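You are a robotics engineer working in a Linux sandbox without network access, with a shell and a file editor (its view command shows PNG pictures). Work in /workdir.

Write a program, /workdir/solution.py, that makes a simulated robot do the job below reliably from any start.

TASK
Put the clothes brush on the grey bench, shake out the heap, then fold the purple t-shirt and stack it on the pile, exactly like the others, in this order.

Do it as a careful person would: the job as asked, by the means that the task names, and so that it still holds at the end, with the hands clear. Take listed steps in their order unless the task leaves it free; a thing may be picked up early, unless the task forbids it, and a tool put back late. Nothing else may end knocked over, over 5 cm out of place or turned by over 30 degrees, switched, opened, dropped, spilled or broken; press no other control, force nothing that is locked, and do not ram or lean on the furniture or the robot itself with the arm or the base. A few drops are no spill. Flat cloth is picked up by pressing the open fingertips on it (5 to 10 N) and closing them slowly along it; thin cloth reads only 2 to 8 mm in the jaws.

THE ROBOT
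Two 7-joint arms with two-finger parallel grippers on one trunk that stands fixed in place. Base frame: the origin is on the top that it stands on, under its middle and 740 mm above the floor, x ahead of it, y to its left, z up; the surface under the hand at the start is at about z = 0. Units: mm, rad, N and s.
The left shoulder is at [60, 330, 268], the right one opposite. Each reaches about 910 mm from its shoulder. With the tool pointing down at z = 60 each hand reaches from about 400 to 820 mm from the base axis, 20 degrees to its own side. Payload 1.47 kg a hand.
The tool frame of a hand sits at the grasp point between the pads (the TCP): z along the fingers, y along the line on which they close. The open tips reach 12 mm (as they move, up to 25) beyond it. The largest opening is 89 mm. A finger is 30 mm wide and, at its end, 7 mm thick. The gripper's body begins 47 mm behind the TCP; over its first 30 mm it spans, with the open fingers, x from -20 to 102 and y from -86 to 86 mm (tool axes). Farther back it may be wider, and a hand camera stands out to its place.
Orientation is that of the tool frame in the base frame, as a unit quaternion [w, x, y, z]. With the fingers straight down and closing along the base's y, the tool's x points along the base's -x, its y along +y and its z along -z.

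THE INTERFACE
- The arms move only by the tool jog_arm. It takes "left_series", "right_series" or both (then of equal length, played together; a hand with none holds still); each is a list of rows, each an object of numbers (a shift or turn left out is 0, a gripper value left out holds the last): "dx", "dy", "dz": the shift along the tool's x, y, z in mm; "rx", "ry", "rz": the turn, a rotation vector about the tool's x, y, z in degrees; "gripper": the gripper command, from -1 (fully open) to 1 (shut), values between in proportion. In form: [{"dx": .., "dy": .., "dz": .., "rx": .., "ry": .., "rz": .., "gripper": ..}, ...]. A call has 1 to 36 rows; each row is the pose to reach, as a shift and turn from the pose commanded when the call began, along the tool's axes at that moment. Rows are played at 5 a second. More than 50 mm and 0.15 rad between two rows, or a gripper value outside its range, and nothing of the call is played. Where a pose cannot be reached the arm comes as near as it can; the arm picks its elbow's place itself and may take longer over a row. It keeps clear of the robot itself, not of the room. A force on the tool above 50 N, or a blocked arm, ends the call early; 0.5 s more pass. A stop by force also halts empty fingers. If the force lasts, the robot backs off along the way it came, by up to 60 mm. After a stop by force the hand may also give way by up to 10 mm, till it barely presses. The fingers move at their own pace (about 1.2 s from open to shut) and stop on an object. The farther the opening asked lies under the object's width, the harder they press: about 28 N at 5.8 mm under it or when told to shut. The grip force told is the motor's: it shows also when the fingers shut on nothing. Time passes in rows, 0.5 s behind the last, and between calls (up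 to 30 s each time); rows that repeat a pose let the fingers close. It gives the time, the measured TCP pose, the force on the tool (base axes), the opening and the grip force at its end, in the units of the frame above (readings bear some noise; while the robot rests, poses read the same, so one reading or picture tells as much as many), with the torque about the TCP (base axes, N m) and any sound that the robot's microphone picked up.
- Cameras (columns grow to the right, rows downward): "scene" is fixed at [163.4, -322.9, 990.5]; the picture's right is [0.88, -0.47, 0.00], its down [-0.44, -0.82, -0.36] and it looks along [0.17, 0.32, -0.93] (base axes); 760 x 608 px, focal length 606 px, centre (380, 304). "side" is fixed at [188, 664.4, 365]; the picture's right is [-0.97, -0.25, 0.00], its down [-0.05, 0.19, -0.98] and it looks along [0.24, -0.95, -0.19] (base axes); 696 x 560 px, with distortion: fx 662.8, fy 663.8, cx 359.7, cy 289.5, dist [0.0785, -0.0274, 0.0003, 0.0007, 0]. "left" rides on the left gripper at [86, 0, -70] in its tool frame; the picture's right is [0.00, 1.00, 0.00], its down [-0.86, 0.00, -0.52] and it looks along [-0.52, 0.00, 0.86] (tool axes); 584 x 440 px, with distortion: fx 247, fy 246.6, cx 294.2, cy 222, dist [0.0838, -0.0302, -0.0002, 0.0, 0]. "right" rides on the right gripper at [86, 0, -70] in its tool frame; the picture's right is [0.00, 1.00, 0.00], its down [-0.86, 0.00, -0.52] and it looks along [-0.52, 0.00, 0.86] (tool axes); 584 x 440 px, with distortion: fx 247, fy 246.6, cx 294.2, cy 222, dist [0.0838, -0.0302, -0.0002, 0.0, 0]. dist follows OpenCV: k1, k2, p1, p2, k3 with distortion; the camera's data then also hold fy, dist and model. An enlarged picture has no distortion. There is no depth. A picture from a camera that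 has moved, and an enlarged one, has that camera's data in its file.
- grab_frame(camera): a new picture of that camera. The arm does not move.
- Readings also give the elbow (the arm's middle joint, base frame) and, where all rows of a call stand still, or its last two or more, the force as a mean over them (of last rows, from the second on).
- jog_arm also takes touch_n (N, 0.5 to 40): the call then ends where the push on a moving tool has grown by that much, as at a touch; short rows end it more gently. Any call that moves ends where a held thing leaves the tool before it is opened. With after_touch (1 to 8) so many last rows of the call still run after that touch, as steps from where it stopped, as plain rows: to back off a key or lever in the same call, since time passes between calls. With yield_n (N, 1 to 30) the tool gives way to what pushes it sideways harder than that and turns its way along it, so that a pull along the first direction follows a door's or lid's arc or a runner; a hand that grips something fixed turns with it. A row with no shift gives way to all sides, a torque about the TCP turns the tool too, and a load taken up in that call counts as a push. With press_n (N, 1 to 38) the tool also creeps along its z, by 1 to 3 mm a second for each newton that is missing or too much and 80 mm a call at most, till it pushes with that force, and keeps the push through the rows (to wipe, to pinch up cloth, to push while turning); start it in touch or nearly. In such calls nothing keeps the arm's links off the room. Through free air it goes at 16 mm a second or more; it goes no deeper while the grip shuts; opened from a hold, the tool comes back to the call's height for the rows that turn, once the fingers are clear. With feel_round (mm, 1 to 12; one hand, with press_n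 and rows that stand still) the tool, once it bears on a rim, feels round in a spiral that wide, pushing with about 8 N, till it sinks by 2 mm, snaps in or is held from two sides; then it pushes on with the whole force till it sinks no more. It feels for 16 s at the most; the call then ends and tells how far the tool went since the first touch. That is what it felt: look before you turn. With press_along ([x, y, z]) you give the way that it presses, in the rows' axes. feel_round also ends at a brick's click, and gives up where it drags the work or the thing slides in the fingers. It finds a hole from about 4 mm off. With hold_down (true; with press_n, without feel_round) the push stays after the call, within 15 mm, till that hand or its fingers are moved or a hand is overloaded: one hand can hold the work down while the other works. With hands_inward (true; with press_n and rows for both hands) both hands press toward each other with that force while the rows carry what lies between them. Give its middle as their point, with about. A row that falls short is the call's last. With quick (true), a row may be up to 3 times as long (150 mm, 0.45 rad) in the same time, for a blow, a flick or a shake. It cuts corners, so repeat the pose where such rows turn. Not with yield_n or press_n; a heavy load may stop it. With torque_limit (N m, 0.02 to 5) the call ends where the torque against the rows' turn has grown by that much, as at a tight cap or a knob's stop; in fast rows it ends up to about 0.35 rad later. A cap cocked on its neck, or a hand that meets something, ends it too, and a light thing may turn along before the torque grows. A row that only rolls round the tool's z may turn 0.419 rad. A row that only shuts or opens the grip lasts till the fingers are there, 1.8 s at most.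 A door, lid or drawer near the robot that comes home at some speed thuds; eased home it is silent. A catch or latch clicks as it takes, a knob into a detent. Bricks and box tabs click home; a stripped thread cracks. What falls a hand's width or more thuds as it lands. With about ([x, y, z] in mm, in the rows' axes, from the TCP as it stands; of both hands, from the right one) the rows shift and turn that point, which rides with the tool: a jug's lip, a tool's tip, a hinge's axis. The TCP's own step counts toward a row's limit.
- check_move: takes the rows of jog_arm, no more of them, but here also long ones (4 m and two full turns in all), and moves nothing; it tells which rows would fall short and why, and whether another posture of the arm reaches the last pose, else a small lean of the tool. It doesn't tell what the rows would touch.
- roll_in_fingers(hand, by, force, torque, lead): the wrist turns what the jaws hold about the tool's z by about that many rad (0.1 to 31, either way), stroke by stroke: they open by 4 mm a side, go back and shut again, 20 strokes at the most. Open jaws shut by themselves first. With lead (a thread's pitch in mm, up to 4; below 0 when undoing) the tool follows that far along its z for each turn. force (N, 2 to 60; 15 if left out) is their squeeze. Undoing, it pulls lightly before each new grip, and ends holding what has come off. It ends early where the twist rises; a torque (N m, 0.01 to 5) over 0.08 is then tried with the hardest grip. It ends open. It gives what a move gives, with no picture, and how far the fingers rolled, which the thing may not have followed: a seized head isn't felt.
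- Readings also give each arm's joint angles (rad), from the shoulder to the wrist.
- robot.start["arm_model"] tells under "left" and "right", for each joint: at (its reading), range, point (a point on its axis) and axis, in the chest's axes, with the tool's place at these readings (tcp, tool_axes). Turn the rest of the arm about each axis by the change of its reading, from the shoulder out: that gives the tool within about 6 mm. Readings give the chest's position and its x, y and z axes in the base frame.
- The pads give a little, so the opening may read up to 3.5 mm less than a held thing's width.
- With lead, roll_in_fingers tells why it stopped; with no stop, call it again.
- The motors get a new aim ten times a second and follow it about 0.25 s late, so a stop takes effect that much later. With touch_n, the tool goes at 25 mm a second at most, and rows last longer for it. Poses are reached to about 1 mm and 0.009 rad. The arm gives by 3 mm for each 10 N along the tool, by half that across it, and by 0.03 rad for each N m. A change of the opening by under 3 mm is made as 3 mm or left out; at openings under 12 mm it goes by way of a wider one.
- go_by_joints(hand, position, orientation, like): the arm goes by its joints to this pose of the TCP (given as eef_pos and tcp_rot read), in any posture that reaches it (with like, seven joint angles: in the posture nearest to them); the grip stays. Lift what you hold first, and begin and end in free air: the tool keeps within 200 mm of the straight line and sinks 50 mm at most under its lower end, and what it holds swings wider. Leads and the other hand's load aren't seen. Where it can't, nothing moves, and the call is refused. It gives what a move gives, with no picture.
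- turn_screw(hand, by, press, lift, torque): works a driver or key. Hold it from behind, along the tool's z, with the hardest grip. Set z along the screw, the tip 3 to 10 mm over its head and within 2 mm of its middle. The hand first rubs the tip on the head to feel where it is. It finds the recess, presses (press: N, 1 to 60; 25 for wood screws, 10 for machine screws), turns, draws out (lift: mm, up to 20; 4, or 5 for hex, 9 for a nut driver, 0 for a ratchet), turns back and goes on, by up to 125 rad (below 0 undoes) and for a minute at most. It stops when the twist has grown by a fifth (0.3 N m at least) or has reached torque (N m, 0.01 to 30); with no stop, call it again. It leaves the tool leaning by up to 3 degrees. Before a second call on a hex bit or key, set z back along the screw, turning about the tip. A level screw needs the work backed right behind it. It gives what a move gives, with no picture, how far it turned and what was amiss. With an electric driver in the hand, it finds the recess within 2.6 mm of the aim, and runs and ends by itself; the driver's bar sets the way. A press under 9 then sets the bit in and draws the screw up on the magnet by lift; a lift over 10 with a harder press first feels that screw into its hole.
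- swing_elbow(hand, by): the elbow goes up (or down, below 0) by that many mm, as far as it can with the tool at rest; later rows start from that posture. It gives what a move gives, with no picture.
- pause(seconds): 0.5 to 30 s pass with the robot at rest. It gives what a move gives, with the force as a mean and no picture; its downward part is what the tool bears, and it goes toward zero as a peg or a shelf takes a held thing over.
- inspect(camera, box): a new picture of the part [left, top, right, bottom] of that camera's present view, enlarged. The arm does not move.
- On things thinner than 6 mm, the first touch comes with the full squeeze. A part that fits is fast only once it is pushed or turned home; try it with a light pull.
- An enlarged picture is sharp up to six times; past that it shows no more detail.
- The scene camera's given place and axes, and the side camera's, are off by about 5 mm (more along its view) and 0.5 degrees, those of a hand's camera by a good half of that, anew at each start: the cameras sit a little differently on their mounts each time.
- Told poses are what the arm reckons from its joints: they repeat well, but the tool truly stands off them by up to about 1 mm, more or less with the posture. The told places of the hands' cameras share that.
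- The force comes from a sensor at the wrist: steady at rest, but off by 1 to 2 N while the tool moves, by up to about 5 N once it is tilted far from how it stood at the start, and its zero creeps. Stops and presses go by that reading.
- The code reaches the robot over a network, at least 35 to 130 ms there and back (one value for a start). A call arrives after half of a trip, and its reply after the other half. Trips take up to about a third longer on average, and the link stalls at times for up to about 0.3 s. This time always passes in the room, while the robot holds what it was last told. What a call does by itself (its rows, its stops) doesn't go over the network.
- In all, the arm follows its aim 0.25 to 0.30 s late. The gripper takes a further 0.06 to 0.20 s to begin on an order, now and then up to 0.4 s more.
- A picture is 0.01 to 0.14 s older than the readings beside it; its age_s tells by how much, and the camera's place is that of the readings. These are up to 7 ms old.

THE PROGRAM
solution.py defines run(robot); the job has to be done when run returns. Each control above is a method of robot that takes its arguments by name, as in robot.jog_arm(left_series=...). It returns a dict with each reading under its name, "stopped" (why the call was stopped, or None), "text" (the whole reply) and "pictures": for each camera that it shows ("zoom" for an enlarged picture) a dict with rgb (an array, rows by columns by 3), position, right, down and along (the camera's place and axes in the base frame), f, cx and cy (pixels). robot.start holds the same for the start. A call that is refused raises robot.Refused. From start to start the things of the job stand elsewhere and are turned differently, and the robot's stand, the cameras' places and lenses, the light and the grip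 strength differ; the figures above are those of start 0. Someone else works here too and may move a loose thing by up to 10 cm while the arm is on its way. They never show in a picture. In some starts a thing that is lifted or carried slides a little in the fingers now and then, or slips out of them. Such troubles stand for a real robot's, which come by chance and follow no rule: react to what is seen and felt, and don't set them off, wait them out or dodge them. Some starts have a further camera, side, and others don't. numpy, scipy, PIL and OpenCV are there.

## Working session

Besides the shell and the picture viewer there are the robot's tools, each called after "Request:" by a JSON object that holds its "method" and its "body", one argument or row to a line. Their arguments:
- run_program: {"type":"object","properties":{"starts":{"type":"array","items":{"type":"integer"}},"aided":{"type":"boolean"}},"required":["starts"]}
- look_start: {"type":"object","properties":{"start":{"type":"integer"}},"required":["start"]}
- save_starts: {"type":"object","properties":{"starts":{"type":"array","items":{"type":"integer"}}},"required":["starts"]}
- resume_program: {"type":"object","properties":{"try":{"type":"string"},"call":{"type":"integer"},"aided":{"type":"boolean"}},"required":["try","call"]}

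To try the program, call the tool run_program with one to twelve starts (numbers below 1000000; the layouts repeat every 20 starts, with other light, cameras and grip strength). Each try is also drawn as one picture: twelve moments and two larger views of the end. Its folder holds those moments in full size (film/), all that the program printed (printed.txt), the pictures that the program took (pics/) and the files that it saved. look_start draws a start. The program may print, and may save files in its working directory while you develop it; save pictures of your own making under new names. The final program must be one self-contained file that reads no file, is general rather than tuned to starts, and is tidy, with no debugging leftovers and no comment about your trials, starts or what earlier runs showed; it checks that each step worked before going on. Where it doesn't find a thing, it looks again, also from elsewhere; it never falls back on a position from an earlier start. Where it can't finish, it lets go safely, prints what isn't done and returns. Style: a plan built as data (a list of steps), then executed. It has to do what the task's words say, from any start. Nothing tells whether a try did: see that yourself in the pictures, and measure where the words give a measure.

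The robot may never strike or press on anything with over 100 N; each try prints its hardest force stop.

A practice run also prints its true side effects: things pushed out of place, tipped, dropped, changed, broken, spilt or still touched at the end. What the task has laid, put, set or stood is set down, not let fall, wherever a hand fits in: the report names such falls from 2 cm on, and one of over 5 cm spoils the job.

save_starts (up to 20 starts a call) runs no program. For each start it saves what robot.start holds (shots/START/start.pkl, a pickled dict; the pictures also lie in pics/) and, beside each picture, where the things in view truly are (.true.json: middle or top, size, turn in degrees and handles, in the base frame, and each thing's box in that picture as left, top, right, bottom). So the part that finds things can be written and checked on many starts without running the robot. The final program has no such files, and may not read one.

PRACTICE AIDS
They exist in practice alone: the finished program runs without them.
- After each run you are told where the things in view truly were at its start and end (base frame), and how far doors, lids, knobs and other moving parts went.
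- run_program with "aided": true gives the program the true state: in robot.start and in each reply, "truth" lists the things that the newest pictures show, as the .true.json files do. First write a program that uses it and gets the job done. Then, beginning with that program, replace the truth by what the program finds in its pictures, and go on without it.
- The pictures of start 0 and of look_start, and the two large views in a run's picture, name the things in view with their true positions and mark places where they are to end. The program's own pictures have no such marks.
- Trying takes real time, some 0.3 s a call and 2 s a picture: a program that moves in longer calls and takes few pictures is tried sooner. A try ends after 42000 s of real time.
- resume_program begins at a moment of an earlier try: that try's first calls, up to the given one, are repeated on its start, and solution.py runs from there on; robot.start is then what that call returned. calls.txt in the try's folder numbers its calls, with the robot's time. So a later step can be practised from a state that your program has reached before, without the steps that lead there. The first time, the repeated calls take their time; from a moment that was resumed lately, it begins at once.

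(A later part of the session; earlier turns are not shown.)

```bash
cd /workdir; cat dev/p1.py
```

```text
"""Put the clothes brush on the bench, shake out the purple t-shirt, fold it and stack it on the pile.

All lengths are mm and all angles degrees, in the robot's base frame.
"""
import contextlib
import itertools
import math
import re
from dataclasses import dataclass

import cv2
import numpy as np
from scipy.spatial import cKDTree
from scipy.spatial.transform import Rotation, Slerp


class Trouble(Exception):
    """A step did not work."""


# ---------------------------------------------------------------- plane geometry

def direction(angle):
    return np.stack([np.cos(np.radians(angle)), np.sin(np.radians(angle))], axis=-1)


def bearing(vector):
    vector = np.asarray(vector)
    return np.degrees(np.arctan2(vector[..., 1], vector[..., 0]))


def length(vector):
    return np.linalg.norm(vector, axis=-1)


def wrap(angle, about=0.0, period=360.0):
    return about + (angle - about + period / 2) % period - period / 2


def turned(points, angle):
    c, s = direction(angle)
    return np.asarray(points) @ np.array([[c, s], [-s, c]])


@dataclass
class Box:
    """A rectangle seen from above; size[0] is measured along its angle."""
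    middle: np.ndarray
    size: tuple
    angle: float

    def at(self, along, across=0.0):
        return self.middle + turned([along, across], self.angle)

    def local(self, points):
        return turned(np.asarray(points) - self.middle, -self.angle)

    def corners(self):
        return np.array([self.at(a * self.size[0] / 2, b * self.size[1] / 2)
                         for a, b in ((1, 1), (1, -1), (-1, -1), (-1, 1))])

    def distance(self, points):
        """How far points lie outside the rectangle; below zero inside it."""
        beyond = np.abs(self.local(points)) - np.array(self.size) / 2
        return length(np.maximum(beyond, 0)) + np.minimum(beyond.max(axis=-1), 0)


# ---------------------------------------------------------------- the arms and the room
# A pose is [x, y, z, heading, lean, tilt, slant, opening] of the point between the fingertips. The
# heading is the side on which the hand camera stands, so the jaws close across it. The lean tips the
# fingers away from the shoulder, which lengthens the reach and draws the camera back from the wall.
# The tilt tips them toward the heading. The slant tips them to its left, and so lowers the right one.

HANDS = ("left", "right")
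SIDE = {"left": 1, "right": -1}
SHOULDER = {hand: np.array([60.0, 330.0 * SIDE[hand], 268.0]) for hand in HANDS}
FOOT_RADIUS, FOOT_HEIGHT = 72.0, 330.0
TIP = 22.0                      # fingertips beyond the TCP
FINGER = 7.0                    # thick, at its end
FINGER_REACH = ([15, 30, 45, 60, 75, 89], [24.7, 24.6, 23.1, 20.6, 16.9, 12.0])     # opening, tips beyond the TCP
WIDE_OPEN = 89.0
UPRIGHT = {"tilt": 0, "slant": 0}
WRIST_BACK, WRIST_IN, WRIST_REACH = 269.0, 76.0, (185.0, 632.0)
UPPER_ARM, FOREARM, ELBOW_ROOM = 298.0, 351.0, 140.0
ROLL_RANGE = 150.0              # heading to either side of the arm's own direction
HULL = np.array([               # balls around the hand: tool x, y, z from the fingertips, and radius
    [0, 0, -20, 18], [0, 58, -85, 30], [0, -58, -85, 30], [92, 0, -95, 36], [0, 0, -160, 52], [0, 0, -285, 62]])
FINGERS_DOWN = Rotation.from_euler("x", 180, degrees=True)
BENCH_SIZE = (780.0, 1380.0)
SHELF_DEPTH, SHELF_HEIGHT = 315.0, 690.0
FAST, STEADY, SLOW = 110.0, 48.0, 25.0      # mm a row
JAW_STEP = 11.0                 # mm of opening a row


def outward(hand, position):
    return bearing(np.asarray(position)[..., :2] - SHOULDER[hand][:2])


def orientation(hand, poses):
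    out = outward(hand, poses)
    angles = np.stack([out, -poses[..., 4], poses[..., 3] - out], axis=-1)
    return Rotation.from_euler("ZYZ", angles, degrees=True) * FINGERS_DOWN * tipped(poses[..., 5:7])


def tipped(tilt_and_slant):
    return Rotation.from_euler("XY", np.asarray(tilt_and_slant)[..., ::-1], degrees=True)


def heading_along(hand, position, axis):
    """Of the two headings along an axis, the one that rolls the wrist less."""
    return float(wrap(axis, outward(hand, position) + 10, 180))


@dataclass
class Room:
    """The edges of the bench. Walls stand behind it and to its right, and a shelf hangs over it."""
    near: float
    back: float
    right: float
    left: float

    def beyond(self, places):
        """How far places lie off the bench."""
        x, y = places[..., 0], places[..., 1]
        return np.maximum.reduce([self.near - x, x - self.back, self.right - y, y - self.left])

    def leeway(self, hand):
        """How far an elbow may stray to the side."""
        return min(150, SHOULDER[hand][1] - self.right - 135)

    def margins(self, hand, poses):
        """What is left of the arm's reach and of its distance from the room: as it folds up, and as it stretches out."""
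        turns = orientation(hand, poses)
        flange = poses[:, :3] - SHOULDER[hand] - turns.apply([0, 0, WRIST_BACK])
        fingers, out = turns.apply([0, 0, 1]), flange[:, :2] / length(flange[:, :2])[:, None]
        ahead = length(flange[:, :2]) + WRIST_IN * fingers[:, 2]
        up = flange[:, 2] - WRIST_IN * (fingers[:, :2] * out).sum(axis=1)
        stretch = np.hypot(ahead, up)
        bend = np.arccos(np.clip((stretch ** 2 + UPPER_ARM ** 2 - FOREARM ** 2) / (2 * stretch * UPPER_ARM), -1, 1))
        elbow_y = SHOULDER[hand][1] + UPPER_ARM * np.cos(np.arctan2(up, ahead) + bend) * out[:, 1]
        x, y, z = (poses[:, :3, None] + turns.as_matrix() @ HULL[:, :3].T).transpose(1, 0, 2)
        shelf = np.maximum(self.back - SHELF_DEPTH - x, SHELF_HEIGHT - z)
        other_foot = np.sqrt((x - SHOULDER[hand][0]) ** 2 + (y + SHOULDER[hand][1]) ** 2 + np.maximum(z - FOOT_HEIGHT, 0) ** 2)
        clear = np.minimum.reduce([self.back - 8 - x, y - self.right - 8, shelf, other_foot - FOOT_RADIUS]) - HULL[:, 3]
        return (np.minimum(stretch - WRIST_REACH[0], elbow_y - self.right - ELBOW_ROOM),
                np.minimum(WRIST_REACH[1] - stretch, clear.min(axis=1)))

    def lean(self, hand, poses):
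        """For each pose the lean nearest to its own that fits, and the margin there."""
        poses = np.atleast_2d(np.asarray(poses, float))
        changes = np.array(sorted(range(-30, 91, 2), key=abs), float)
        trial = np.repeat(poses, len(changes), axis=0)
        trial[:, 4] = np.clip(trial[:, 4] + np.tile(changes, len(poses)), -20, 90)
        folding, stretching = (margin.reshape(len(poses), -1) for margin in self.margins(hand, trial))
        margin = np.minimum(folding, stretching)
        margin[np.outer(np.where(folding[:, 0] < 0, 1, -1), changes) > 0] = -math.inf
        best = np.arange(len(poses)), np.argmax(np.minimum(margin, 0), axis=1)
        return trial[:, 4].reshape(margin.shape)[best], margin[best]

    def strain(self, hand, place, heading, z=5.0):
        """How awkward it is to set both fingertips down at a place; infinite where they can't be."""
        lean, margin = (value[0] for value in self.lean(hand, [*place, z, heading, 0, 0, 0]))
        roll = wrap(heading - outward(hand, place))
        slant = abs(lean * math.sin(math.radians(roll)))
        crowded = length(place) < 130 or min(length(place - SHOULDER[other][:2]) for other in HANDS) < 160
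        if margin < 0 or crowded or lean > 44 or slant > 9 or abs(roll) > ROLL_RANGE:
            return math.inf
        return abs(lean) + 2 * slant


def round_the_shoulder(hand, poses):
    """A straight run of poses, bent outward where it cuts close to the arm's own shoulder."""
    offsets = poses[:, :2] - SHOULDER[hand][:2]
    radii = length(offsets)
    least = np.minimum(np.linspace(radii[0], radii[-1], len(poses)), 330)
    poses[:, :2] += offsets * np.maximum(least / radii - 1, 0)[:, None]
    return poses


def changed(values, names, change):
    """A copy of a vector with the named entries of a waypoint put in."""
    values = values.copy()
    for name, index in names.items():
        if name in change:
            values[index] = change[name]
    return values


class Linkage:
    """An arm's joints. The robot follows the tool with the least change of them, so the elbow creeps sideways."""

    def __init__(self, hand, start):
        model = start["arm_model"][hand]
        self.hand, self.zero, self.axes = hand, np.array(model["at"]), np.array(model["axis"])
        self.points = np.array([*model["point"], model["tcp"]]) + [0, 0, SHOULDER[hand][2]]
        self.tool = Rotation.from_matrix(np.transpose(model["tool_axes"])).as_matrix()

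    def forward(self, angles):
        """A point of each joint and the TCP, the joints' axes, and the tool's axes."""
        turns = list(itertools.accumulate(Rotation.from_rotvec(self.axes * (angles - self.zero)[:, None]).as_matrix(), np.matmul))
        links = np.einsum("nij,nj->ni", turns, np.diff(self.points, axis=0))
        return np.cumsum([self.points[0], *links], axis=0), np.einsum("nij,nj->ni", turns, self.axes), turns[-1] @ self.tool

    def follow(self, angles, position, turn, steps=4, free=True):
        for _ in range(steps):
            points, axes, tool = self.forward(angles)
            error = [*(position - points[-1]) / 300, *Rotation.from_matrix(turn.as_matrix() @ tool.T).as_rotvec()]
            rates = np.vstack([np.cross(axes, points[-1] - points[:-1]).T / 300, axes.T]) * free
            step = rates.T @ np.linalg.solve(rates @ rates.T + 1e-3 * np.eye(6), error)
            angles = angles + step / max(1, np.abs(step).max() / 0.2)
        return angles

    def upright(self, position, turn):
        """The posture for a pose of the TCP with the elbow up and the wrist in the middle of its range."""
        out, side = outward(self.hand, position - turn.apply([0, 0, 247])), SIDE[self.hand]
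        roll = wrap(bearing(turn.apply([0, 1, 0])) + 90 - out)
        guess = np.array([-side * math.radians(out), -0.2, 0, 1.9, 0, 1.4, side * math.radians(roll)])
        return self.follow(guess, position, turn, steps=30, free=np.arange(7) != 2)

    def drift(self, angles):
        """How far the elbow stands aside of the arm's direction and the shoulder is turned off it; and the forearm's least y."""
        points, axes, tool = self.forward(np.asarray(angles))
        out = outward(self.hand, points[-1] - 247 * tool[:, 2])
        return (abs((points[3] - SHOULDER[self.hand])[:2] @ direction(out + 90)),
                abs(math.degrees(angles[0]) + SIDE[self.hand] * out), points[3, 1] - 55 * abs(axes[3, 1]) - 50)


class Arms:
    """Moves the hands through waypoints. A waypoint is a dict of the values that change."""
    POSE = {"place": slice(0, 2), "z": 2, "heading": 3, "lean": 4, "tilt": 5, "slant": 6, "opening": 7}
    BAR = {"place": slice(0, 2), "z": slice(2, 4), "angle": 4, "width": 5, "slant": 6, "opening": 7}

    def __init__(self, robot):
        self.robot = robot
        self.now = robot.start
        self.linkages = {hand: Linkage(hand, robot.start) for hand in HANDS}
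        self.room = None
        self.opening = dict.fromkeys(HANDS, WIDE_OPEN)
        self.tilt_and_slant = dict.fromkeys(HANDS, (0.0, 0.0))
        self.holding = set()

    def tcp(self, hand):
        w, x, y, z = self.now[hand + "_tcp_rot"]
        return np.array(self.now[hand + "_eef_pos"], float), Rotation.from_quat([x, y, z, w])

    def gap(self, hand):
        return self.now[hand + "_finger_gap"]

    def pose(self, hand):
        position, turn = self.tcp(hand)
        tip = position + turn.apply([0, 0, TIP])
        turn = turn * tipped(self.tilt_and_slant[hand]).inv()
        fingers, out = turn.apply([0, 0, 1]), outward(hand, tip)
        lean = math.degrees(math.atan2(fingers[:2] @ direction(out), -fingers[2]))
        upright = Rotation.from_euler("YZ", [lean, -out], degrees=True) * turn
        heading = out + bearing(upright.apply([1, 0, 0]))
        return np.array([*tip, heading, lean, *self.tilt_and_slant[hand], self.opening[hand]])

    def bar(self):
        """Both hands as the ends of a bar: middle, both heights, angle from right to left, width, slant, opening."""
        left, right = self.pose("left"), self.pose("right")
        span = left[:3] - right[:3]
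        return np.array([*(left[:2] + right[:2]) / 2, left[2], right[2], wrap(bearing(span), 90), length(span), *left[6:]])

    def unwind(self, hand, position, turn):
        self.now = self.robot.go_by_joints(hand=hand, position=position.tolist(), orientation=np.roll(turn.as_quat(), 1).tolist(),
                                           like=self.linkages[hand].upright(position, turn).tolist())

    def wound(self, hand, angles, position, turn):
        """Above 1 where the elbow has crept too far, and the hand is in free air to set that right."""
        aside, off, least_y = self.linkages[hand].drift(angles)
        in_free_air = position[2] > 120 and turn.apply([0, 0, 1])[2] < -0.72
        return in_free_air * max(aside / self.room.leeway(hand) / 0.5, off / 55, (self.room.right + 75 - least_y) / 35)

    def keep_elbow_up(self, hand):
        """Else the elbow would meet the wall or the other arm in the end."""
        position, turn = self.tcp(hand)
        with contextlib.suppress(self.robot.Refused):
            if self.linkages[hand].drift(self.now[hand + "_joint angles"])[0] > 85 and hand in self.holding:
                self.now = self.robot.swing_elbow(hand=hand, by=200)
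            if self.wound(hand, self.now[hand + "_joint angles"], position, turn) > (1.3 if hand == "left" and len(self.holding) == 2 else 0.85):
                self.unwind(hand, position, turn)

    def move(self, paths, speed=FAST, **options):
        """Play a list of waypoints for each hand named in paths."""
        here = {hand: self.pose(hand) for hand in paths}
        legs = []
        for step in itertools.zip_longest(*paths.values(), fillvalue={}):
            goal = {hand: changed(here[hand], self.POSE, {"lean": 0, **change}) for hand, change in zip(paths, step)}
            for hand, pose in goal.items():
                pose[3] = wrap(pose[3], outward(hand, pose))
            legs.append(({hand: round_the_shoulder(hand, np.linspace(here[hand], goal[hand], 24)) for hand in paths},
                         min(change.get("speed", speed) for change in step)))
            here = goal
        return self.play(legs, **options)

    def carry(self, path, speed=STEADY, **options):
        """Play waypoints of the bar between the hands; the hands turn with it."""
        first = here = self.bar()
        start = {hand: self.pose(hand) for hand in HANDS}
        legs = []
        for change in path:
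            goal = changed(here, self.BAR, change)
            bars = np.linspace(here, goal, 24)
            level = np.sqrt(np.maximum(bars[:, 5] ** 2 - (bars[:, 2] - bars[:, 3]) ** 2, 1))
            half = direction(bars[:, 4]) * level[:, None] / 2
            leg = {}
            for index, hand in enumerate(HANDS):
                place = bars[:, :2] + SIDE[hand] * half
                heading = start[hand][3] + bars[:, 4] - first[4]
                out = outward(hand, place - WRIST_BACK * np.sin(np.radians(bars[:, 6:7])) * direction(heading + 90))
                lean_and_tilt = np.linspace([0, 0] if legs else start[hand][4:6], 0, len(bars))
                leg[hand] = np.column_stack([place, bars[:, 2 + index], np.clip(heading, out - ROLL_RANGE, out + ROLL_RANGE),
                                             lean_and_tilt, bars[:, 6:]])
            legs.append((leg, change.get("speed", speed)))
            here = goal
        return self.play(legs, **options)

    def rows(self, legs):
        """Cut legs, each a dense run of poses with a speed, into rows of TCP position, turn and opening."""
        last = {hand: (*self.tcp(hand), self.opening[hand]) for hand in legs[0][0]}
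        rows = []
        for leg, speed in legs:
            tracks, cost = {}, 1e-4
            for hand, poses in leg.items():
                poses = poses.copy()
                poses[:, 4] = self.room.lean(hand, poses)[0]
                turns = Rotation.concatenate([last[hand][1], orientation(hand, poses[1:])])
                positions = np.vstack([last[hand][0], poses[1:, :3] - turns[1:].apply([0, 0, TIP])])
                swing = (turns[:-1].inv() * turns[1:]).magnitude() / (0.3 if speed > STEADY else 0.135)
                cost = np.maximum(cost, np.maximum(length(np.diff(positions, axis=0)) / speed, swing))
                tracks[hand] = positions, turns, last[hand][2], poses[-1, 7]
            spent = np.concatenate([[0], np.cumsum(cost)])
            count = math.ceil(max(spent[-1], *(abs(goal - start) / JAW_STEP - 0.5 for *_, start, goal in tracks.values())))
            for number, mark in enumerate(np.linspace(0, spent[-1], count + 1)[1:], 1):
                for hand, (positions, turns, start, goal) in tracks.items():
                    done = JAW_STEP * (number + 0.5) >= abs(goal - start)
                    last[hand] = (np.array([np.interp(mark, spent, axis) for axis in positions.T]), Slerp(spent, turns)(mark),
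                                  goal if done else start + math.copysign(JAW_STEP * (number + 0.2), goal - start))
                rows.append(dict(last))
        return rows

    def send(self, rows, options):
        series = {}
        for hand in rows[0]:
            origin, turn = self.tcp(hand)
            series[hand + "_series"] = [
                dict(zip(("dx", "dy", "dz", "rx", "ry", "rz", "gripper"),
                         map(float, [*turn.inv().apply(position - origin), *(turn.inv() * goal).as_rotvec(degrees=True),
                                     1 - 2 * opening / WIDE_OPEN])))
                for position, goal, opening in (row[hand] for row in rows)]
        self.now = self.robot.jog_arm(**series, **options)

    def play(self, legs, **options):
        """Run the legs and check the outcome. Returns whether a wanted touch ended them early."""
        rows = self.rows(legs)
        if max(speed for _, speed in legs) > STEADY:
            options["quick"] = True
        for hand, (_, _, opening) in rows[-1].items():
            self.opening[hand], self.tilt_and_slant[hand] = opening, legs[-1][0][hand][-1, 5:7]
            if opening > 0:
                self.holding.discard(hand)
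        stalls = 0
        while stalls < 6:
            count, before = self.one_call(rows), len(rows)
            self.send(rows[:count], options)
            why = self.now["stopped"]
            if any(self.gap(hand) < 0.8 for hand in self.holding):
                raise Trouble("what was held slipped out of the fingers")
            if why and "left the tool" not in why:
                if "touch_n" in options:
                    return True
                raise Trouble(f"the arm was stopped: {why}")
            if "press_n" in options:
                return False
            rows = self.left_over(rows, count, bool(why))
            stalls += len(rows) == before
            for hand in legs[0][0]:
                self.keep_elbow_up(hand)
            if not rows:
                return False
        raise Trouble("a hand does not get to its place")

    def one_call(self, rows):
        """How many rows can be played before an elbow has to be seen to."""
        angles = {hand: np.array(self.now[hand + "_joint angles"]) for hand in rows[0]}
        limits = {hand: max(1, self.wound(hand, angles[hand], *self.tcp(hand)) + 0.5) for hand in rows[0]}
        for count, row in enumerate(rows[:36], 1):
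            for hand, (position, turn, _) in row.items():
                angles[hand] = self.linkages[hand].follow(angles[hand], position, turn)
                if count > 1 and self.wound(hand, angles[hand], position, turn) > limits[hand]:
                    return count
        return count

    def left_over(self, rows, count, stopped):
        """The rows still to be played after a call. If one fell short, those after it are shifted by as much."""
        offsets = np.array([[self.tcp(hand)[0] - row[hand][0] for hand in row] for row in rows[:count]])
        away = length(offsets).max(axis=1)
        short = [int(re.findall(r"\d+", note)[0]) for name, note in self.now.items() if "out of reach" in name]
        if stopped:
            return rows[int(np.argmin(away)):]
        if not short:
            return rows[count - 1:] if len(rows) > count else []
        index = min(short) - 1
        shifts = dict(zip(rows[0], offsets[index]))
        twists = {hand: self.tcp(hand)[1] * turn.inv() for hand, (_, turn, _) in rows[index].items()}
        if away[index] > 40 or max(twist.magnitude() for twist in twists.values()) > 0.25:
            raise Trouble("a hand does not get to its place")
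        return [{hand: (position + shifts[hand], twists[hand] * turn, opening) for hand, (position, turn, opening) in row.items()}
                for row in rows[index + 1:]]
```

```bash
cd /workdir; cat dev/p3.py; cat dev/dbg.py
```

```text
# ---------------------------------------------------------------- the shirt
# Places on the shirt are (down from the back of the neck, out from its middle line).

HALF_PATTERN = np.array([(-5, 0), (-17, 72), (2, 90), (44, 203), (154, 367), (276, 285), (255, 243), (664, 240)], float)
PATTERN = np.vstack([HALF_PATTERN, HALF_PATTERN[:0:-1] * [1, -1]])
LANDMARKS = {                   # where to pinch, the way into the cloth there, and how far off a hold may be
    "hem": ((635, 211), -135, 85), "shoulder": ((66, 190), -22, 85), "sleeve": ((170, 332), -78, 110)}
FOLD_ENDS = np.array([(49.0, 148.0), (638.0, 150.0)])       # where to pinch for a side fold: shoulder and hem
SIDE_GRIPS = {                  # where to take the second side, each with a cost: the nearer to the cuff or corner the better
    "left": np.array([(down, out, 322 - out + abs(down - 146) / 5) for down in range(130, 211, 16) for out in range(226, 323, 12)]),
    "right": np.array([(637, 212, 0), (630, 204, 10), (617, 200, 20), (607, 190, 30)], float)}
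PRINT = Box(np.array([208.0, 0.0]), (120.0, 220.0), 0.0)
STEP = 8.0                      # between the points of an outline


def along_outline(line, smooth=0.0):
    """Even points along a closed line, and their outward normals."""
    ring = np.vstack([line, line[:1]])
    run = np.concatenate([[0], np.cumsum(length(np.diff(ring, axis=0)))])
    marks = np.arange(0, run[-1], STEP)

    def at(shift):
        return np.column_stack([np.interp(marks + shift, run, axis, period=run[-1]) for axis in ring.T])
    tangent = at(5 + smooth) - at(-5 - smooth)
    winding = np.sign(cv2.contourArea(line.astype(np.float32), True))
    return at(0), turned(tangent / np.maximum(length(tangent), 1e-6)[:, None], -90 * winding)


def depth_map(mask):
    """The distance from a mask's edge: above zero inside it, below zero outside."""
    inside, outside = (cv2.distanceTransform(part.astype(np.uint8), cv2.DIST_L2, 5) for part in (mask, ~mask))
    return CELL * (inside - outside)


SEAM, SEAM_NORMALS = along_outline(PATTERN)
PATTERN_DEPTH = depth_map(filled(PATTERN))
FABRIC = MAP[::8, ::8][PATTERN_DEPTH[::8, ::8] > 0]
FABRIC_CELL = (8 * CELL) ** 2


@dataclass
class Placement:
    """Where the flat pattern lies; sign is -1 for a part that lies turned over."""
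    origin: np.ndarray
    angle: float
    sign: int = 1

    def turn(self, vectors):
        return turned(np.asarray(vectors) * [1, self.sign], self.angle)

    def place(self, points):
        return self.origin + self.turn(points)

    def on_shirt(self, places):
        return turned(np.asarray(places) - self.origin, -self.angle) * [1, self.sign]


@dataclass
class Hold:
    """How the shirt was last laid: the ends of the held line, as it would lie with no slack."""
    ends: np.ndarray
    trail: np.ndarray           # from that line toward the rest of the shirt
    slack: float                # how far short of that line the hands let go

    def depth(self, places):
        return (np.asarray(places) - self.ends[0]) @ self.trail

    def mirrored(self, places):
        return places - 2 * self.depth(places)[..., None] * self.trail

    def flap(self, main):
        """The placement of what hung on the other side of the line."""
        return Placement(self.mirrored(main.origin), 2 * bearing(self.trail) + 180 - main.angle, -main.sign)


class Shirt:
    """The shirt as a view shows it."""

    def __init__(self, view):
        lines = outlines(closed(opened(view.mask("shirt"), 6), 12))
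        if not lines or area(filled(lines[0])) < 6000:
            raise Trouble("the purple t-shirt is not in sight")
        self.view = view
        self.mask = filled(lines[0])
        self.depth = depth_map(self.mask)
        self.points = MAP[::2, ::2][self.mask[::2, ::2]]
        edge, normals = along_outline(lines[0], smooth=4)
        true_edge = ~value_at(grown(~view.seen, 10), edge)
        self.hidden = STEP * np.count_nonzero(~true_edge)
        self.edge, self.normals = edge[true_edge], normals[true_edge]
        self.tree = cKDTree(np.hstack([self.edge, 25 * self.normals]))
        self.print = self.printed()

    def tip(self, toward):
        """The farthest point in a direction, the way into the cloth from there, and the area around it."""
        reach = self.points @ toward
        tip = self.points[reach > reach.max() - 4].mean(axis=0)
        near = self.points[length(self.points - tip) < 60]
        return tip, bearing(near.mean(axis=0) - tip), len(near) * (2 * CELL) ** 2

    def inside(self, place, depth):
        """The point nearest to a place that lies so deep within the outline."""
        deep = self.points[value_at(self.depth, self.points) >= min(depth, self.depth.max() - 5)]
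        return deep[np.argmin(length(deep - place))]

    def near_fold(self, low, high):
        """The edge toward the robot between two values of y, as a line x(y), and how far it bends."""
        x, y = self.edge[(self.normals[:, 0] < -0.8) & (self.edge[:, 1] > low) & (self.edge[:, 1] < high)].T
        if len(x) < 30:
            return np.zeros(2), math.inf
        line = np.polyfit(y, x, 1)
        return line, np.abs(np.polyval(line, y) - x).max()

    def bulge(self, width):
        """Where the far edge stands out most, and how far beyond the rest of it or a given width."""
        x, y = self.edge.T
        widths = x - np.polyval(self.near_fold(y.min() + 40, y.max() - 70)[0], y)
        widest = (widths > widths.max() - 10) & (np.abs(y - y[np.argmax(widths)]) < 110)
        return self.edge[widest].mean(axis=0), widths[widest].mean() - min(np.median(widths[self.normals[:, 0] > 0.8]), width)

    def folded(self, near_angle):
        """The rectangle round the folded shirt, along the line midway between its sides."""
        box = box_round(self.edge, near_angle)
        local, outward_across = box.local(self.edge), self.normals @ direction(box.angle + 90)
        sides = [local[(side * outward_across > 0.85) & (side * local[:, 1] > box.size[1] / 4)] for side in (1, -1)]
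        if min(map(len, sides)) < 12:
            raise Trouble("the folded shirt has no straight sides")
        angle = box.angle + math.degrees(np.mean([np.polyfit(*side.T, 1)[0] for side in sides]))
        low, high = np.percentile(turned(self.edge, -angle), [1, 99], axis=0)
        return Box(turned((low + high) / 2, angle), tuple(high - low), angle)

    def printed(self):
        """The places of the dark print, which is on the front."""
        light = cv2.GaussianBlur(self.view.light, (0, 0), 1.0)
        around = cv2.morphologyEx(np.where(self.mask, light, -9).astype(np.float32), cv2.MORPH_CLOSE, disc(70))
        blue = cv2.GaussianBlur(self.view.tint[..., 1], (0, 0), 1.5)
        dark = (around - light > 0.27) & (blue < 0.85 * np.median(blue[self.mask]))
        return MAP[opened(dark & (self.depth > 5) & self.view.seen, 18)]

    def gaps(self, placement):
        """How far each point of the pattern's edge is from a like piece of outline, and from which."""
        return self.tree.query(np.hstack([placement.place(SEAM), 25 * placement.turn(SEAM_NORMALS)]))

    def settle(self, placement, weights, scales=(30, 22, 16, 12, 10, 10)):
        """Draw the weighted part of the pattern's edge onto the outline."""
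        for scale in scales:
            gap, index = self.gaps(placement)
            weight = weights * np.exp(-(gap / scale) ** 2 / 2)
            points, normals = placement.place(SEAM), self.normals[index]
            centre = np.average(points, axis=0, weights=weights + 1e-9)
            slopes = np.column_stack([normals, (turned(points - centre, 90) * normals).sum(axis=1) / 200])
            errors = ((self.edge[index] - points) * normals).sum(axis=1)
            shift = np.linalg.solve((slopes.T * weight) @ slopes + np.eye(3), (slopes.T * weight) @ errors)
            angle = math.degrees(shift[2] / 200)
            placement = Placement(centre + shift[:2] + turned(placement.origin - centre, angle),
                                  placement.angle + angle, placement.sign)
        return placement

    def guesses(self, count=48):
        """Placements for which many pieces of the outline vote."""
        found = []
        for angle in range(0, 360, 4):
            outer, inner = np.nonzero(self.normals @ turned(SEAM_NORMALS, angle).T > 0.96)
            origins = self.edge[outer] - turned(SEAM, angle)[inner]
            votes, xs, ys = np.histogram2d(*origins.T, bins=[np.arange(-400, 1200, 12), np.arange(-1200, 1400, 12)])
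            votes = cv2.GaussianBlur(votes, (0, 0), 1.0)
            rows, columns = np.nonzero(votes == cv2.dilate(votes, np.ones((7, 7))))
            for peak in np.argsort(-votes[rows, columns])[:4]:
                found.append((votes[rows[peak], columns[peak]], Placement(np.array([xs[rows[peak]], ys[columns[peak]]]) + 6.0, angle)))
        chosen = []
        for _, guess in sorted(found, key=lambda item: -item[0]):
            if len(chosen) < count and all(length(guess.place(FOLD_ENDS) - other.place(FOLD_ENDS)).max() > 60 for other in chosen):
                chosen.append(guess)
        return chosen


class Fit:
    """The pattern, folded along the line by which it was held, laid over the shirt's outline."""

    def __init__(self, shirt, hold, guess):
        self.shirt, self.hold = shirt, hold
        self.main = shirt.settle(guess, self.flat(guess))
        self.flap = shirt.settle(hold.flap(self.main), self.flat(hold.flap(self.main)), scales=(25, 18, 12, 10))
        self.main, self.flap = sorted((self.main, self.flap), key=lambda part: -np.sum(hold.depth(part.place(FABRIC)) > 0))
        self.held = self.main.on_shirt(hold.ends)
        matched = np.zeros(len(shirt.edge))
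        missing, covered = 0.0, np.zeros(len(shirt.points[::16]), bool)
        for part in (self.main, self.flap):
            gap, index = shirt.gaps(part)
            np.maximum.at(matched, index, self.flat(part) * np.exp(-(gap / 9) ** 2 / 2))
            fabric = part.place(FABRIC)
            fabric = fabric[(hold.depth(fabric) > hold.slack + 30) & value_at(shirt.view.seen, fabric)]
            missing += np.clip(-value_at(shirt.depth, fabric) / 25, 0, 1).sum() * FABRIC_CELL
            covered |= value_at(PATTERN_DEPTH, part.on_shirt(shirt.points[::16])) > -12
        extra = np.count_nonzero(~covered & (hold.depth(shirt.points[::16]) > 2 * hold.slack + 30)) * FABRIC_CELL
        inset = value_at(PATTERN_DEPTH, self.held)
        astray = np.maximum(np.abs(inset - 20) - 35, 0).sum()
        misprinted = np.all([PRINT.distance(part.on_shirt(shirt.print)) > 25 for part in (self.main, self.flap)], axis=0)
        misprinted &= hold.depth(shirt.print) > 2 * hold.slack + 30
        self.score = STEP * matched.sum() - (missing / 2 + extra) / 80 - 3 * astray - area(misprinted) / 10

    @classmethod
    def best(cls, shirt, hold):
        return max((cls(shirt, hold, guess) for guess in shirt.guesses()), key=lambda fit: fit.score)

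    def flat(self, part):
        """Which points of the pattern's edge lie clear of the held line in this part."""
        return (self.hold.depth(part.place(SEAM)) > self.hold.slack + 15).astype(float)

    def locate(self, point, spread=130, share=0.55):
        """The placement around a point of the shirt, if the outline bears it out there."""
        part = self.main if self.hold.depth(self.main.place(point)) > 0 else self.flap
        away = length(SEAM - point)
        local = self.shirt.settle(part, self.flat(part) * np.exp(-(away / spread) ** 2 / 2))
        borne_out = np.mean(self.shirt.gaps(local)[0][away < 80] < 15) > share
        return local if borne_out and value_at(self.shirt.depth, local.place(point)) > 10 else None

    def spots(self):
        """The landmarks that can be pinched: (name, side) -> place, way into the cloth, and doubt."""
        spots = {}
        for (name, (point, inward, tolerance)), side in itertools.product(LANDMARKS.items(), (1, -1)):
            point = np.multiply(point, [1, side])
            off = length(self.held - point)
            if off.min() < tolerance:
                end = self.hold.ends[np.argmin(off)] + self.hold.slack * self.hold.trail
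                place = self.shirt.inside(end, 16)
                near = self.shirt.points[length(self.shirt.points - place) < 70]
                spots[name, side] = place, bearing(near.mean(axis=0) - place), off.min() / 100
            elif local := self.locate(point):
                other = self.flap if local.sign == self.main.sign else self.main
                overlap = value_at(PATTERN_DEPTH, other.on_shirt(local.place(point))) > -10
                around = self.flat(local) * (length(SEAM - point) < 160)
                astray = np.average(self.shirt.gaps(local)[0] > 15, weights=around + 1e-9)
                spots[name, side] = local.place(point), bearing(local.turn(direction(inward * side))), overlap + 3 * astray
        return spots

    def free_side(self):
        """The side of the shirt away from the held line, if that line runs down the other side."""
        side = -np.sign(self.held[:, 1].mean())
        lengthwise = abs(self.hold.trail @ direction(self.main.angle)) < 0.4
        return side if lengthwise and -side * self.held[:, 1].mean() > 90 else None

    def neck(self):
        """The middle of the notch between the collar's points, which slides aside while the shirt hangs."""
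        edge = self.main.on_shirt(self.shirt.edge)
        edge = edge[(np.abs(edge) < [90, 210]).all(axis=1)]
        notches = [(0.0, 0.0)]
        for one, other in itertools.permutations(edge, 2):
            if 135 < other[1] - one[1] < 180:
                share = (edge[:, 1] - one[1]) / (other[1] - one[1])
                below = edge[:, 0] - one[0] - share * (other[0] - one[0])
                parts = [below[np.abs(share - middle) < half] for middle, half in ((-0.2, 0.1), (0.5, 0.4), (1.2, 0.1))]
                if all(len(part) and part.mean() > 3 for part in parts):
                    notches.append((parts[1].mean() - abs(other[0] - one[0]) / 6, (one[1] + other[1]) / 2))
        return self.main.place([0, max(notches)[1]])

    def fold_ends(self):
        """The shoulder and hem ends of the free side's fold line, if the shirt lies spread with its hem to the right."""
        side = self.free_side()
        if not side:
            return None
        points = FOLD_ENDS * [1, side]
        parts = [self.locate(point, spread=170, share=0.42) for point in points]
        if not all(parts):
            return None
        ends = np.array([part.place(point) for part, point in zip(parts, points)])
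        from_neck = (ends[0] - self.neck()) @ self.main.turn([0, side])
        ends[0] = self.shirt.inside(ends[0] + np.clip(FOLD_ENDS[0, 1] - from_neck, -35, 85) * parts[0].turn([0.37, side]), 22)
        return ends if -55 < ends[0, 1] - ends[1, 1] - length(points[1] - points[0]) < 40 else None

    def face_up(self):
        return area(PRINT.distance(self.main.on_shirt(self.shirt.print)) < 20) > 450


import time as _time, functools as _ft, traceback as _tb, builtins as _bi
DBG = dict(mock=None, limit=None, job=None, n=0, hours=4.5)
_run = run
class _Limit(BaseException): pass
def _fmt(v):
    if isinstance(v, np.ndarray): return str(v.round(1).tolist())
    if isinstance(v, (float, np.floating)): return f'{v:.1f}'
    if isinstance(v, dict): return '{' + ', '.join(f'{k}: {_fmt(x)}' for k, x in v.items()) + '}'
    if isinstance(v, (list, tuple)): return '(' + ', '.join(map(_fmt, v)) + ')'
    if isinstance(v, Box): return f'Box{_fmt((v.middle, v.size, v.angle))}'
    if isinstance(v, (str, int, bool, type(None), np.integer, np.bool_)): return str(v)
    return type(v).__name__
def log(*a): _bi.print(f"{DBG['job'].arms.now['clock']:6.1f}", *map(_fmt, a), file=DBG['log'], flush=True)
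def _after(cls, name, fn):
    old = getattr(cls, name)
    @_ft.wraps(old)
    def new(self, *a, **k):
        r = old(self, *a, **k)
        try: fn(self, r, *a, **k)
        except Exception: log('dbg error', _tb.format_exc())
        return r
    setattr(cls, name, new)
def _image(shirt):
    v = shirt.view
    im = np.clip(np.exp(np.dstack([v.light + v.tint[..., 1], v.light, v.light + v.tint[..., 0]])) * 190 * v.seen[..., None], 0, 255).astype('u1')
    for c in to_cells(shirt.edge): im[c[1], c[0]] = (0, 255, 255)
    return im
def _save(im, tag):
    r = DBG['job'].room; a, b = to_cells([r.near + 60, r.left - 1120]), to_cells([r.back + 20, r.left + 40]); a = np.maximum(a, 0)
    im = np.ascontiguousarray(im[a[1]:b[1], a[0]:b[0]][::-1, ::-1]); DBG['n'] += 1
    cv2.putText(im, f"{DBG['n']} {DBG['job'].arms.now['clock']:.0f}s {tag}", (3, 14), 0, .45, (0, 255, 0)); cv2.imwrite(f"d{DBG['n']:02d}.png", im)
def _shirt(self, r, *a, **k):
    DBG['shirt'] = self; _save(_image(self), f'area {area(self.mask) / 1000:.0f} hid {self.hidden:.0f}')
def _fit(self, r, *a, **k):
    f = self.fit; im = _image(f.shirt)
    for part, c in ((f.main, (0, 255, 0)), (f.flap, (255, 200, 0))):
        for p in to_cells(part.place(SEAM)[f.flat(part) > 0]): im[p[1], p[0]] = c
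    cv2.polylines(im, [to_cells(f.hold.ends)], False, (0, 0, 255))
    for p in to_cells(f.shirt.printed()): im[p[1], p[0]] = (255, 255, 255)
    spots = f.spots()
    for s in spots.values(): cv2.circle(im, to_cells(s[0]).tolist(), 4, (0, 128, 255))
    DBG['n'] -= 1; _save(im, f'fit {f.score:.0f} up {f.face_up()} hid {f.shirt.hidden:.0f}')
    log('FIT', DBG['n'], f.score, 'held', f.held, 'up', f.face_up(), 'ends', f.fold_ends(), list(spots))
    if m := DBG['mock']:
        log('   true held', DBG.get('held'))
def _send(self, r, rows, options):
    n = self.now; DBG['calls'] = DBG.get('calls', 0) + 1
    log('  jog', len(rows), options, n['stopped'] or '', *[f"| {h[0]} {self.pose(h)[:5].round().astype(int).tolist()} gap {self.gap(h)} g{n[h + '_grip_force']} F{n[h + '_force']} e{np.round(n[h + '_elbow']).astype(int).tolist()} q{_fmt(np.array(n[h + '_joint angles'])[[0, 1, 2, 4, 6]])}" for h in rows[0]])
    if 'short' in n['text'] or ('press_n' not in options and not n['stopped'] and any(length(self.tcp(h)[0] - rows[-1][h][0]) > 5 for h in rows[-1])):
        log('   TEXT', [self.tcp(h)[0] - rows[-1][h][0] for h in rows[-1]], {k: v for k, v in n.items() if not k.startswith(('left_', 'right_', 'chest', 'pict', 'text', 'truth'))}, n['text'][:520].replace('\n', ' / '), *[n[h + '_joint angles'].__repr__() for h in HANDS])
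    if (m := DBG['mock']) and all(m.att.values()): DBG['held'] = np.array([m.c.U[m.att[h][0]].mean(0)[::-1] for h in HANDS])
    if DBG['limit'](): raise _Limit
_after(Shirt, '__init__', _shirt); _after(Job, 'see_fit', _fit); _after(Arms, 'send', _send)
def _trace(name):
    old = getattr(Job, name)
    @_ft.wraps(old)
    def new(self, *a, **k):
        log('>', name, a, k or '')
        r = old(self, *a, **k)
        if r is not None: log('<', name, r)
        return r
    setattr(Job, name, new)
for _n in 'find grasp free_place pinch scoop lay shake_and_trail stretch lay_toward lay_away best_pair second_fold check_shape note_hold carry_tray see_collar within_sides skim hover stroke see_shoulders touch_down take_off_pile'.split():
    if hasattr(Job, _n): _trace(_n)
def _step(step):
    old = step.action
    def new(job):
        DBG['job'] = job; DBG['step'] = step.name; log('=====', step.name, f"real {(_time.time() - DBG['t0']) / 60:.0f} min")
        if DBG['mock']: DBG['mock'].tag = step.name
        if step.name == DBG.get('until'): raise _Limit
        try: return old(job)
        except Exception as e: log('!!!!!', step.name, repr(e), '' if isinstance(e, Trouble) else _tb.format_exc()); raise
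    step.action = new
for _s in PLAN: _step(_s)
def _shot(job, tag):
    if DBG['mock']: return
    DBG['s'] = DBG.get('s', 0) + 1; ims = []
    for cam in ('scene', 'side'):
        if cam in job.robot.start['pictures']: ims.append(cv2.resize(job.robot.grab_frame(camera=cam)['pictures'][cam]['rgb'][..., ::-1], (700, 560)))
    im = np.hstack(ims); cv2.putText(im, f"s{DBG['s']} {job.arms.now['clock']:.0f}s {tag}", (3, 550), 0, .9, (0, 255, 0), 2); cv2.imwrite(f"s{DBG['s']:02d}.jpg", im); log('SHOT', DBG['s'], tag)
for _n in ('shake_and_trail', 'stretch', 'see_shirt', 'see_packet', 'scoop', 'see_collar'): _after(Job, _n, lambda self, r, *a, _n=_n, **k: _shot(self, _n))
_after(Arms, 'unwind', lambda self, r, hand, *a: log('UNWIND', hand, self.now[hand + '_joint angles']))
_carry = Arms.carry
def _truth(self, r, *a, **k):
    for t in DBG.get('truth') or []:
        if 'purple' in t['name']:
            loc = lambda P: self.pile.local(np.array(P)[..., :2]).round() if self.stacked else np.array(P)[..., :2]
            log('TRUE', {k: (loc(v) if k in ('corners', 'own_corners', 'neck', 'centre') else v) for k, v in t.items() if k not in ('name', 'box')})
        if 'pink' in t['name'] and self.stacked: log('TRUE pink', self.pile.local(t['centre'][:2]), t['yaw'] + 90 - self.pile.angle)
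_pic = Job.picture
def _pic2(self, hand):
    grab = self.robot.grab_frame
    class R:
        def grab_frame(_, **k): r = grab(**k); DBG['truth'] = r.get('truth'); return r
    robot, self.robot = self.robot, R()
    try: DBG['pic'] = _pic(self, hand); return DBG['pic']
    finally: self.robot = robot
Job.picture = _pic2
for _n in ('see_shirt', 'see_packet'): _after(Job, _n, _truth)
def _onpile(job, r, ims=[]):
    p = DBG['pic']; t = np.linspace(240, -240, 400); A, B = np.meshgrid(t, t, indexing='ij'); P = job.pile.middle + turned(np.dstack([A, B]), job.pile.angle)
    im = cv2.remap(p['rgb'], *project(p, np.dstack([P, np.full_like(A, 58)])), cv2.INTER_CUBIC).astype('f4'); im = np.clip(im * 215 / np.percentile(im, 97), 0, 255).astype('u1')[..., ::-1].copy()
    cv2.rectangle(im, (82, 49), (318, 351), (0, 255, 0), 1); ims.append(im); cv2.imwrite('seq.png', np.hstack(ims))
_after(Job, 'see_shoulders', _onpile)
def run(robot):
    DBG.update(log=open('log.txt', 'w'), n=0, t0=_time.time())
    if not DBG['mock']: DBG['limit'] = lambda: _time.time() - DBG['t0'] > DBG['hours'] * 3600 or DBG['job'].arms.now['clock'] > DBG.get('clock', 1e9)
    try: _run(robot)
    except _Limit: print('limit')
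```

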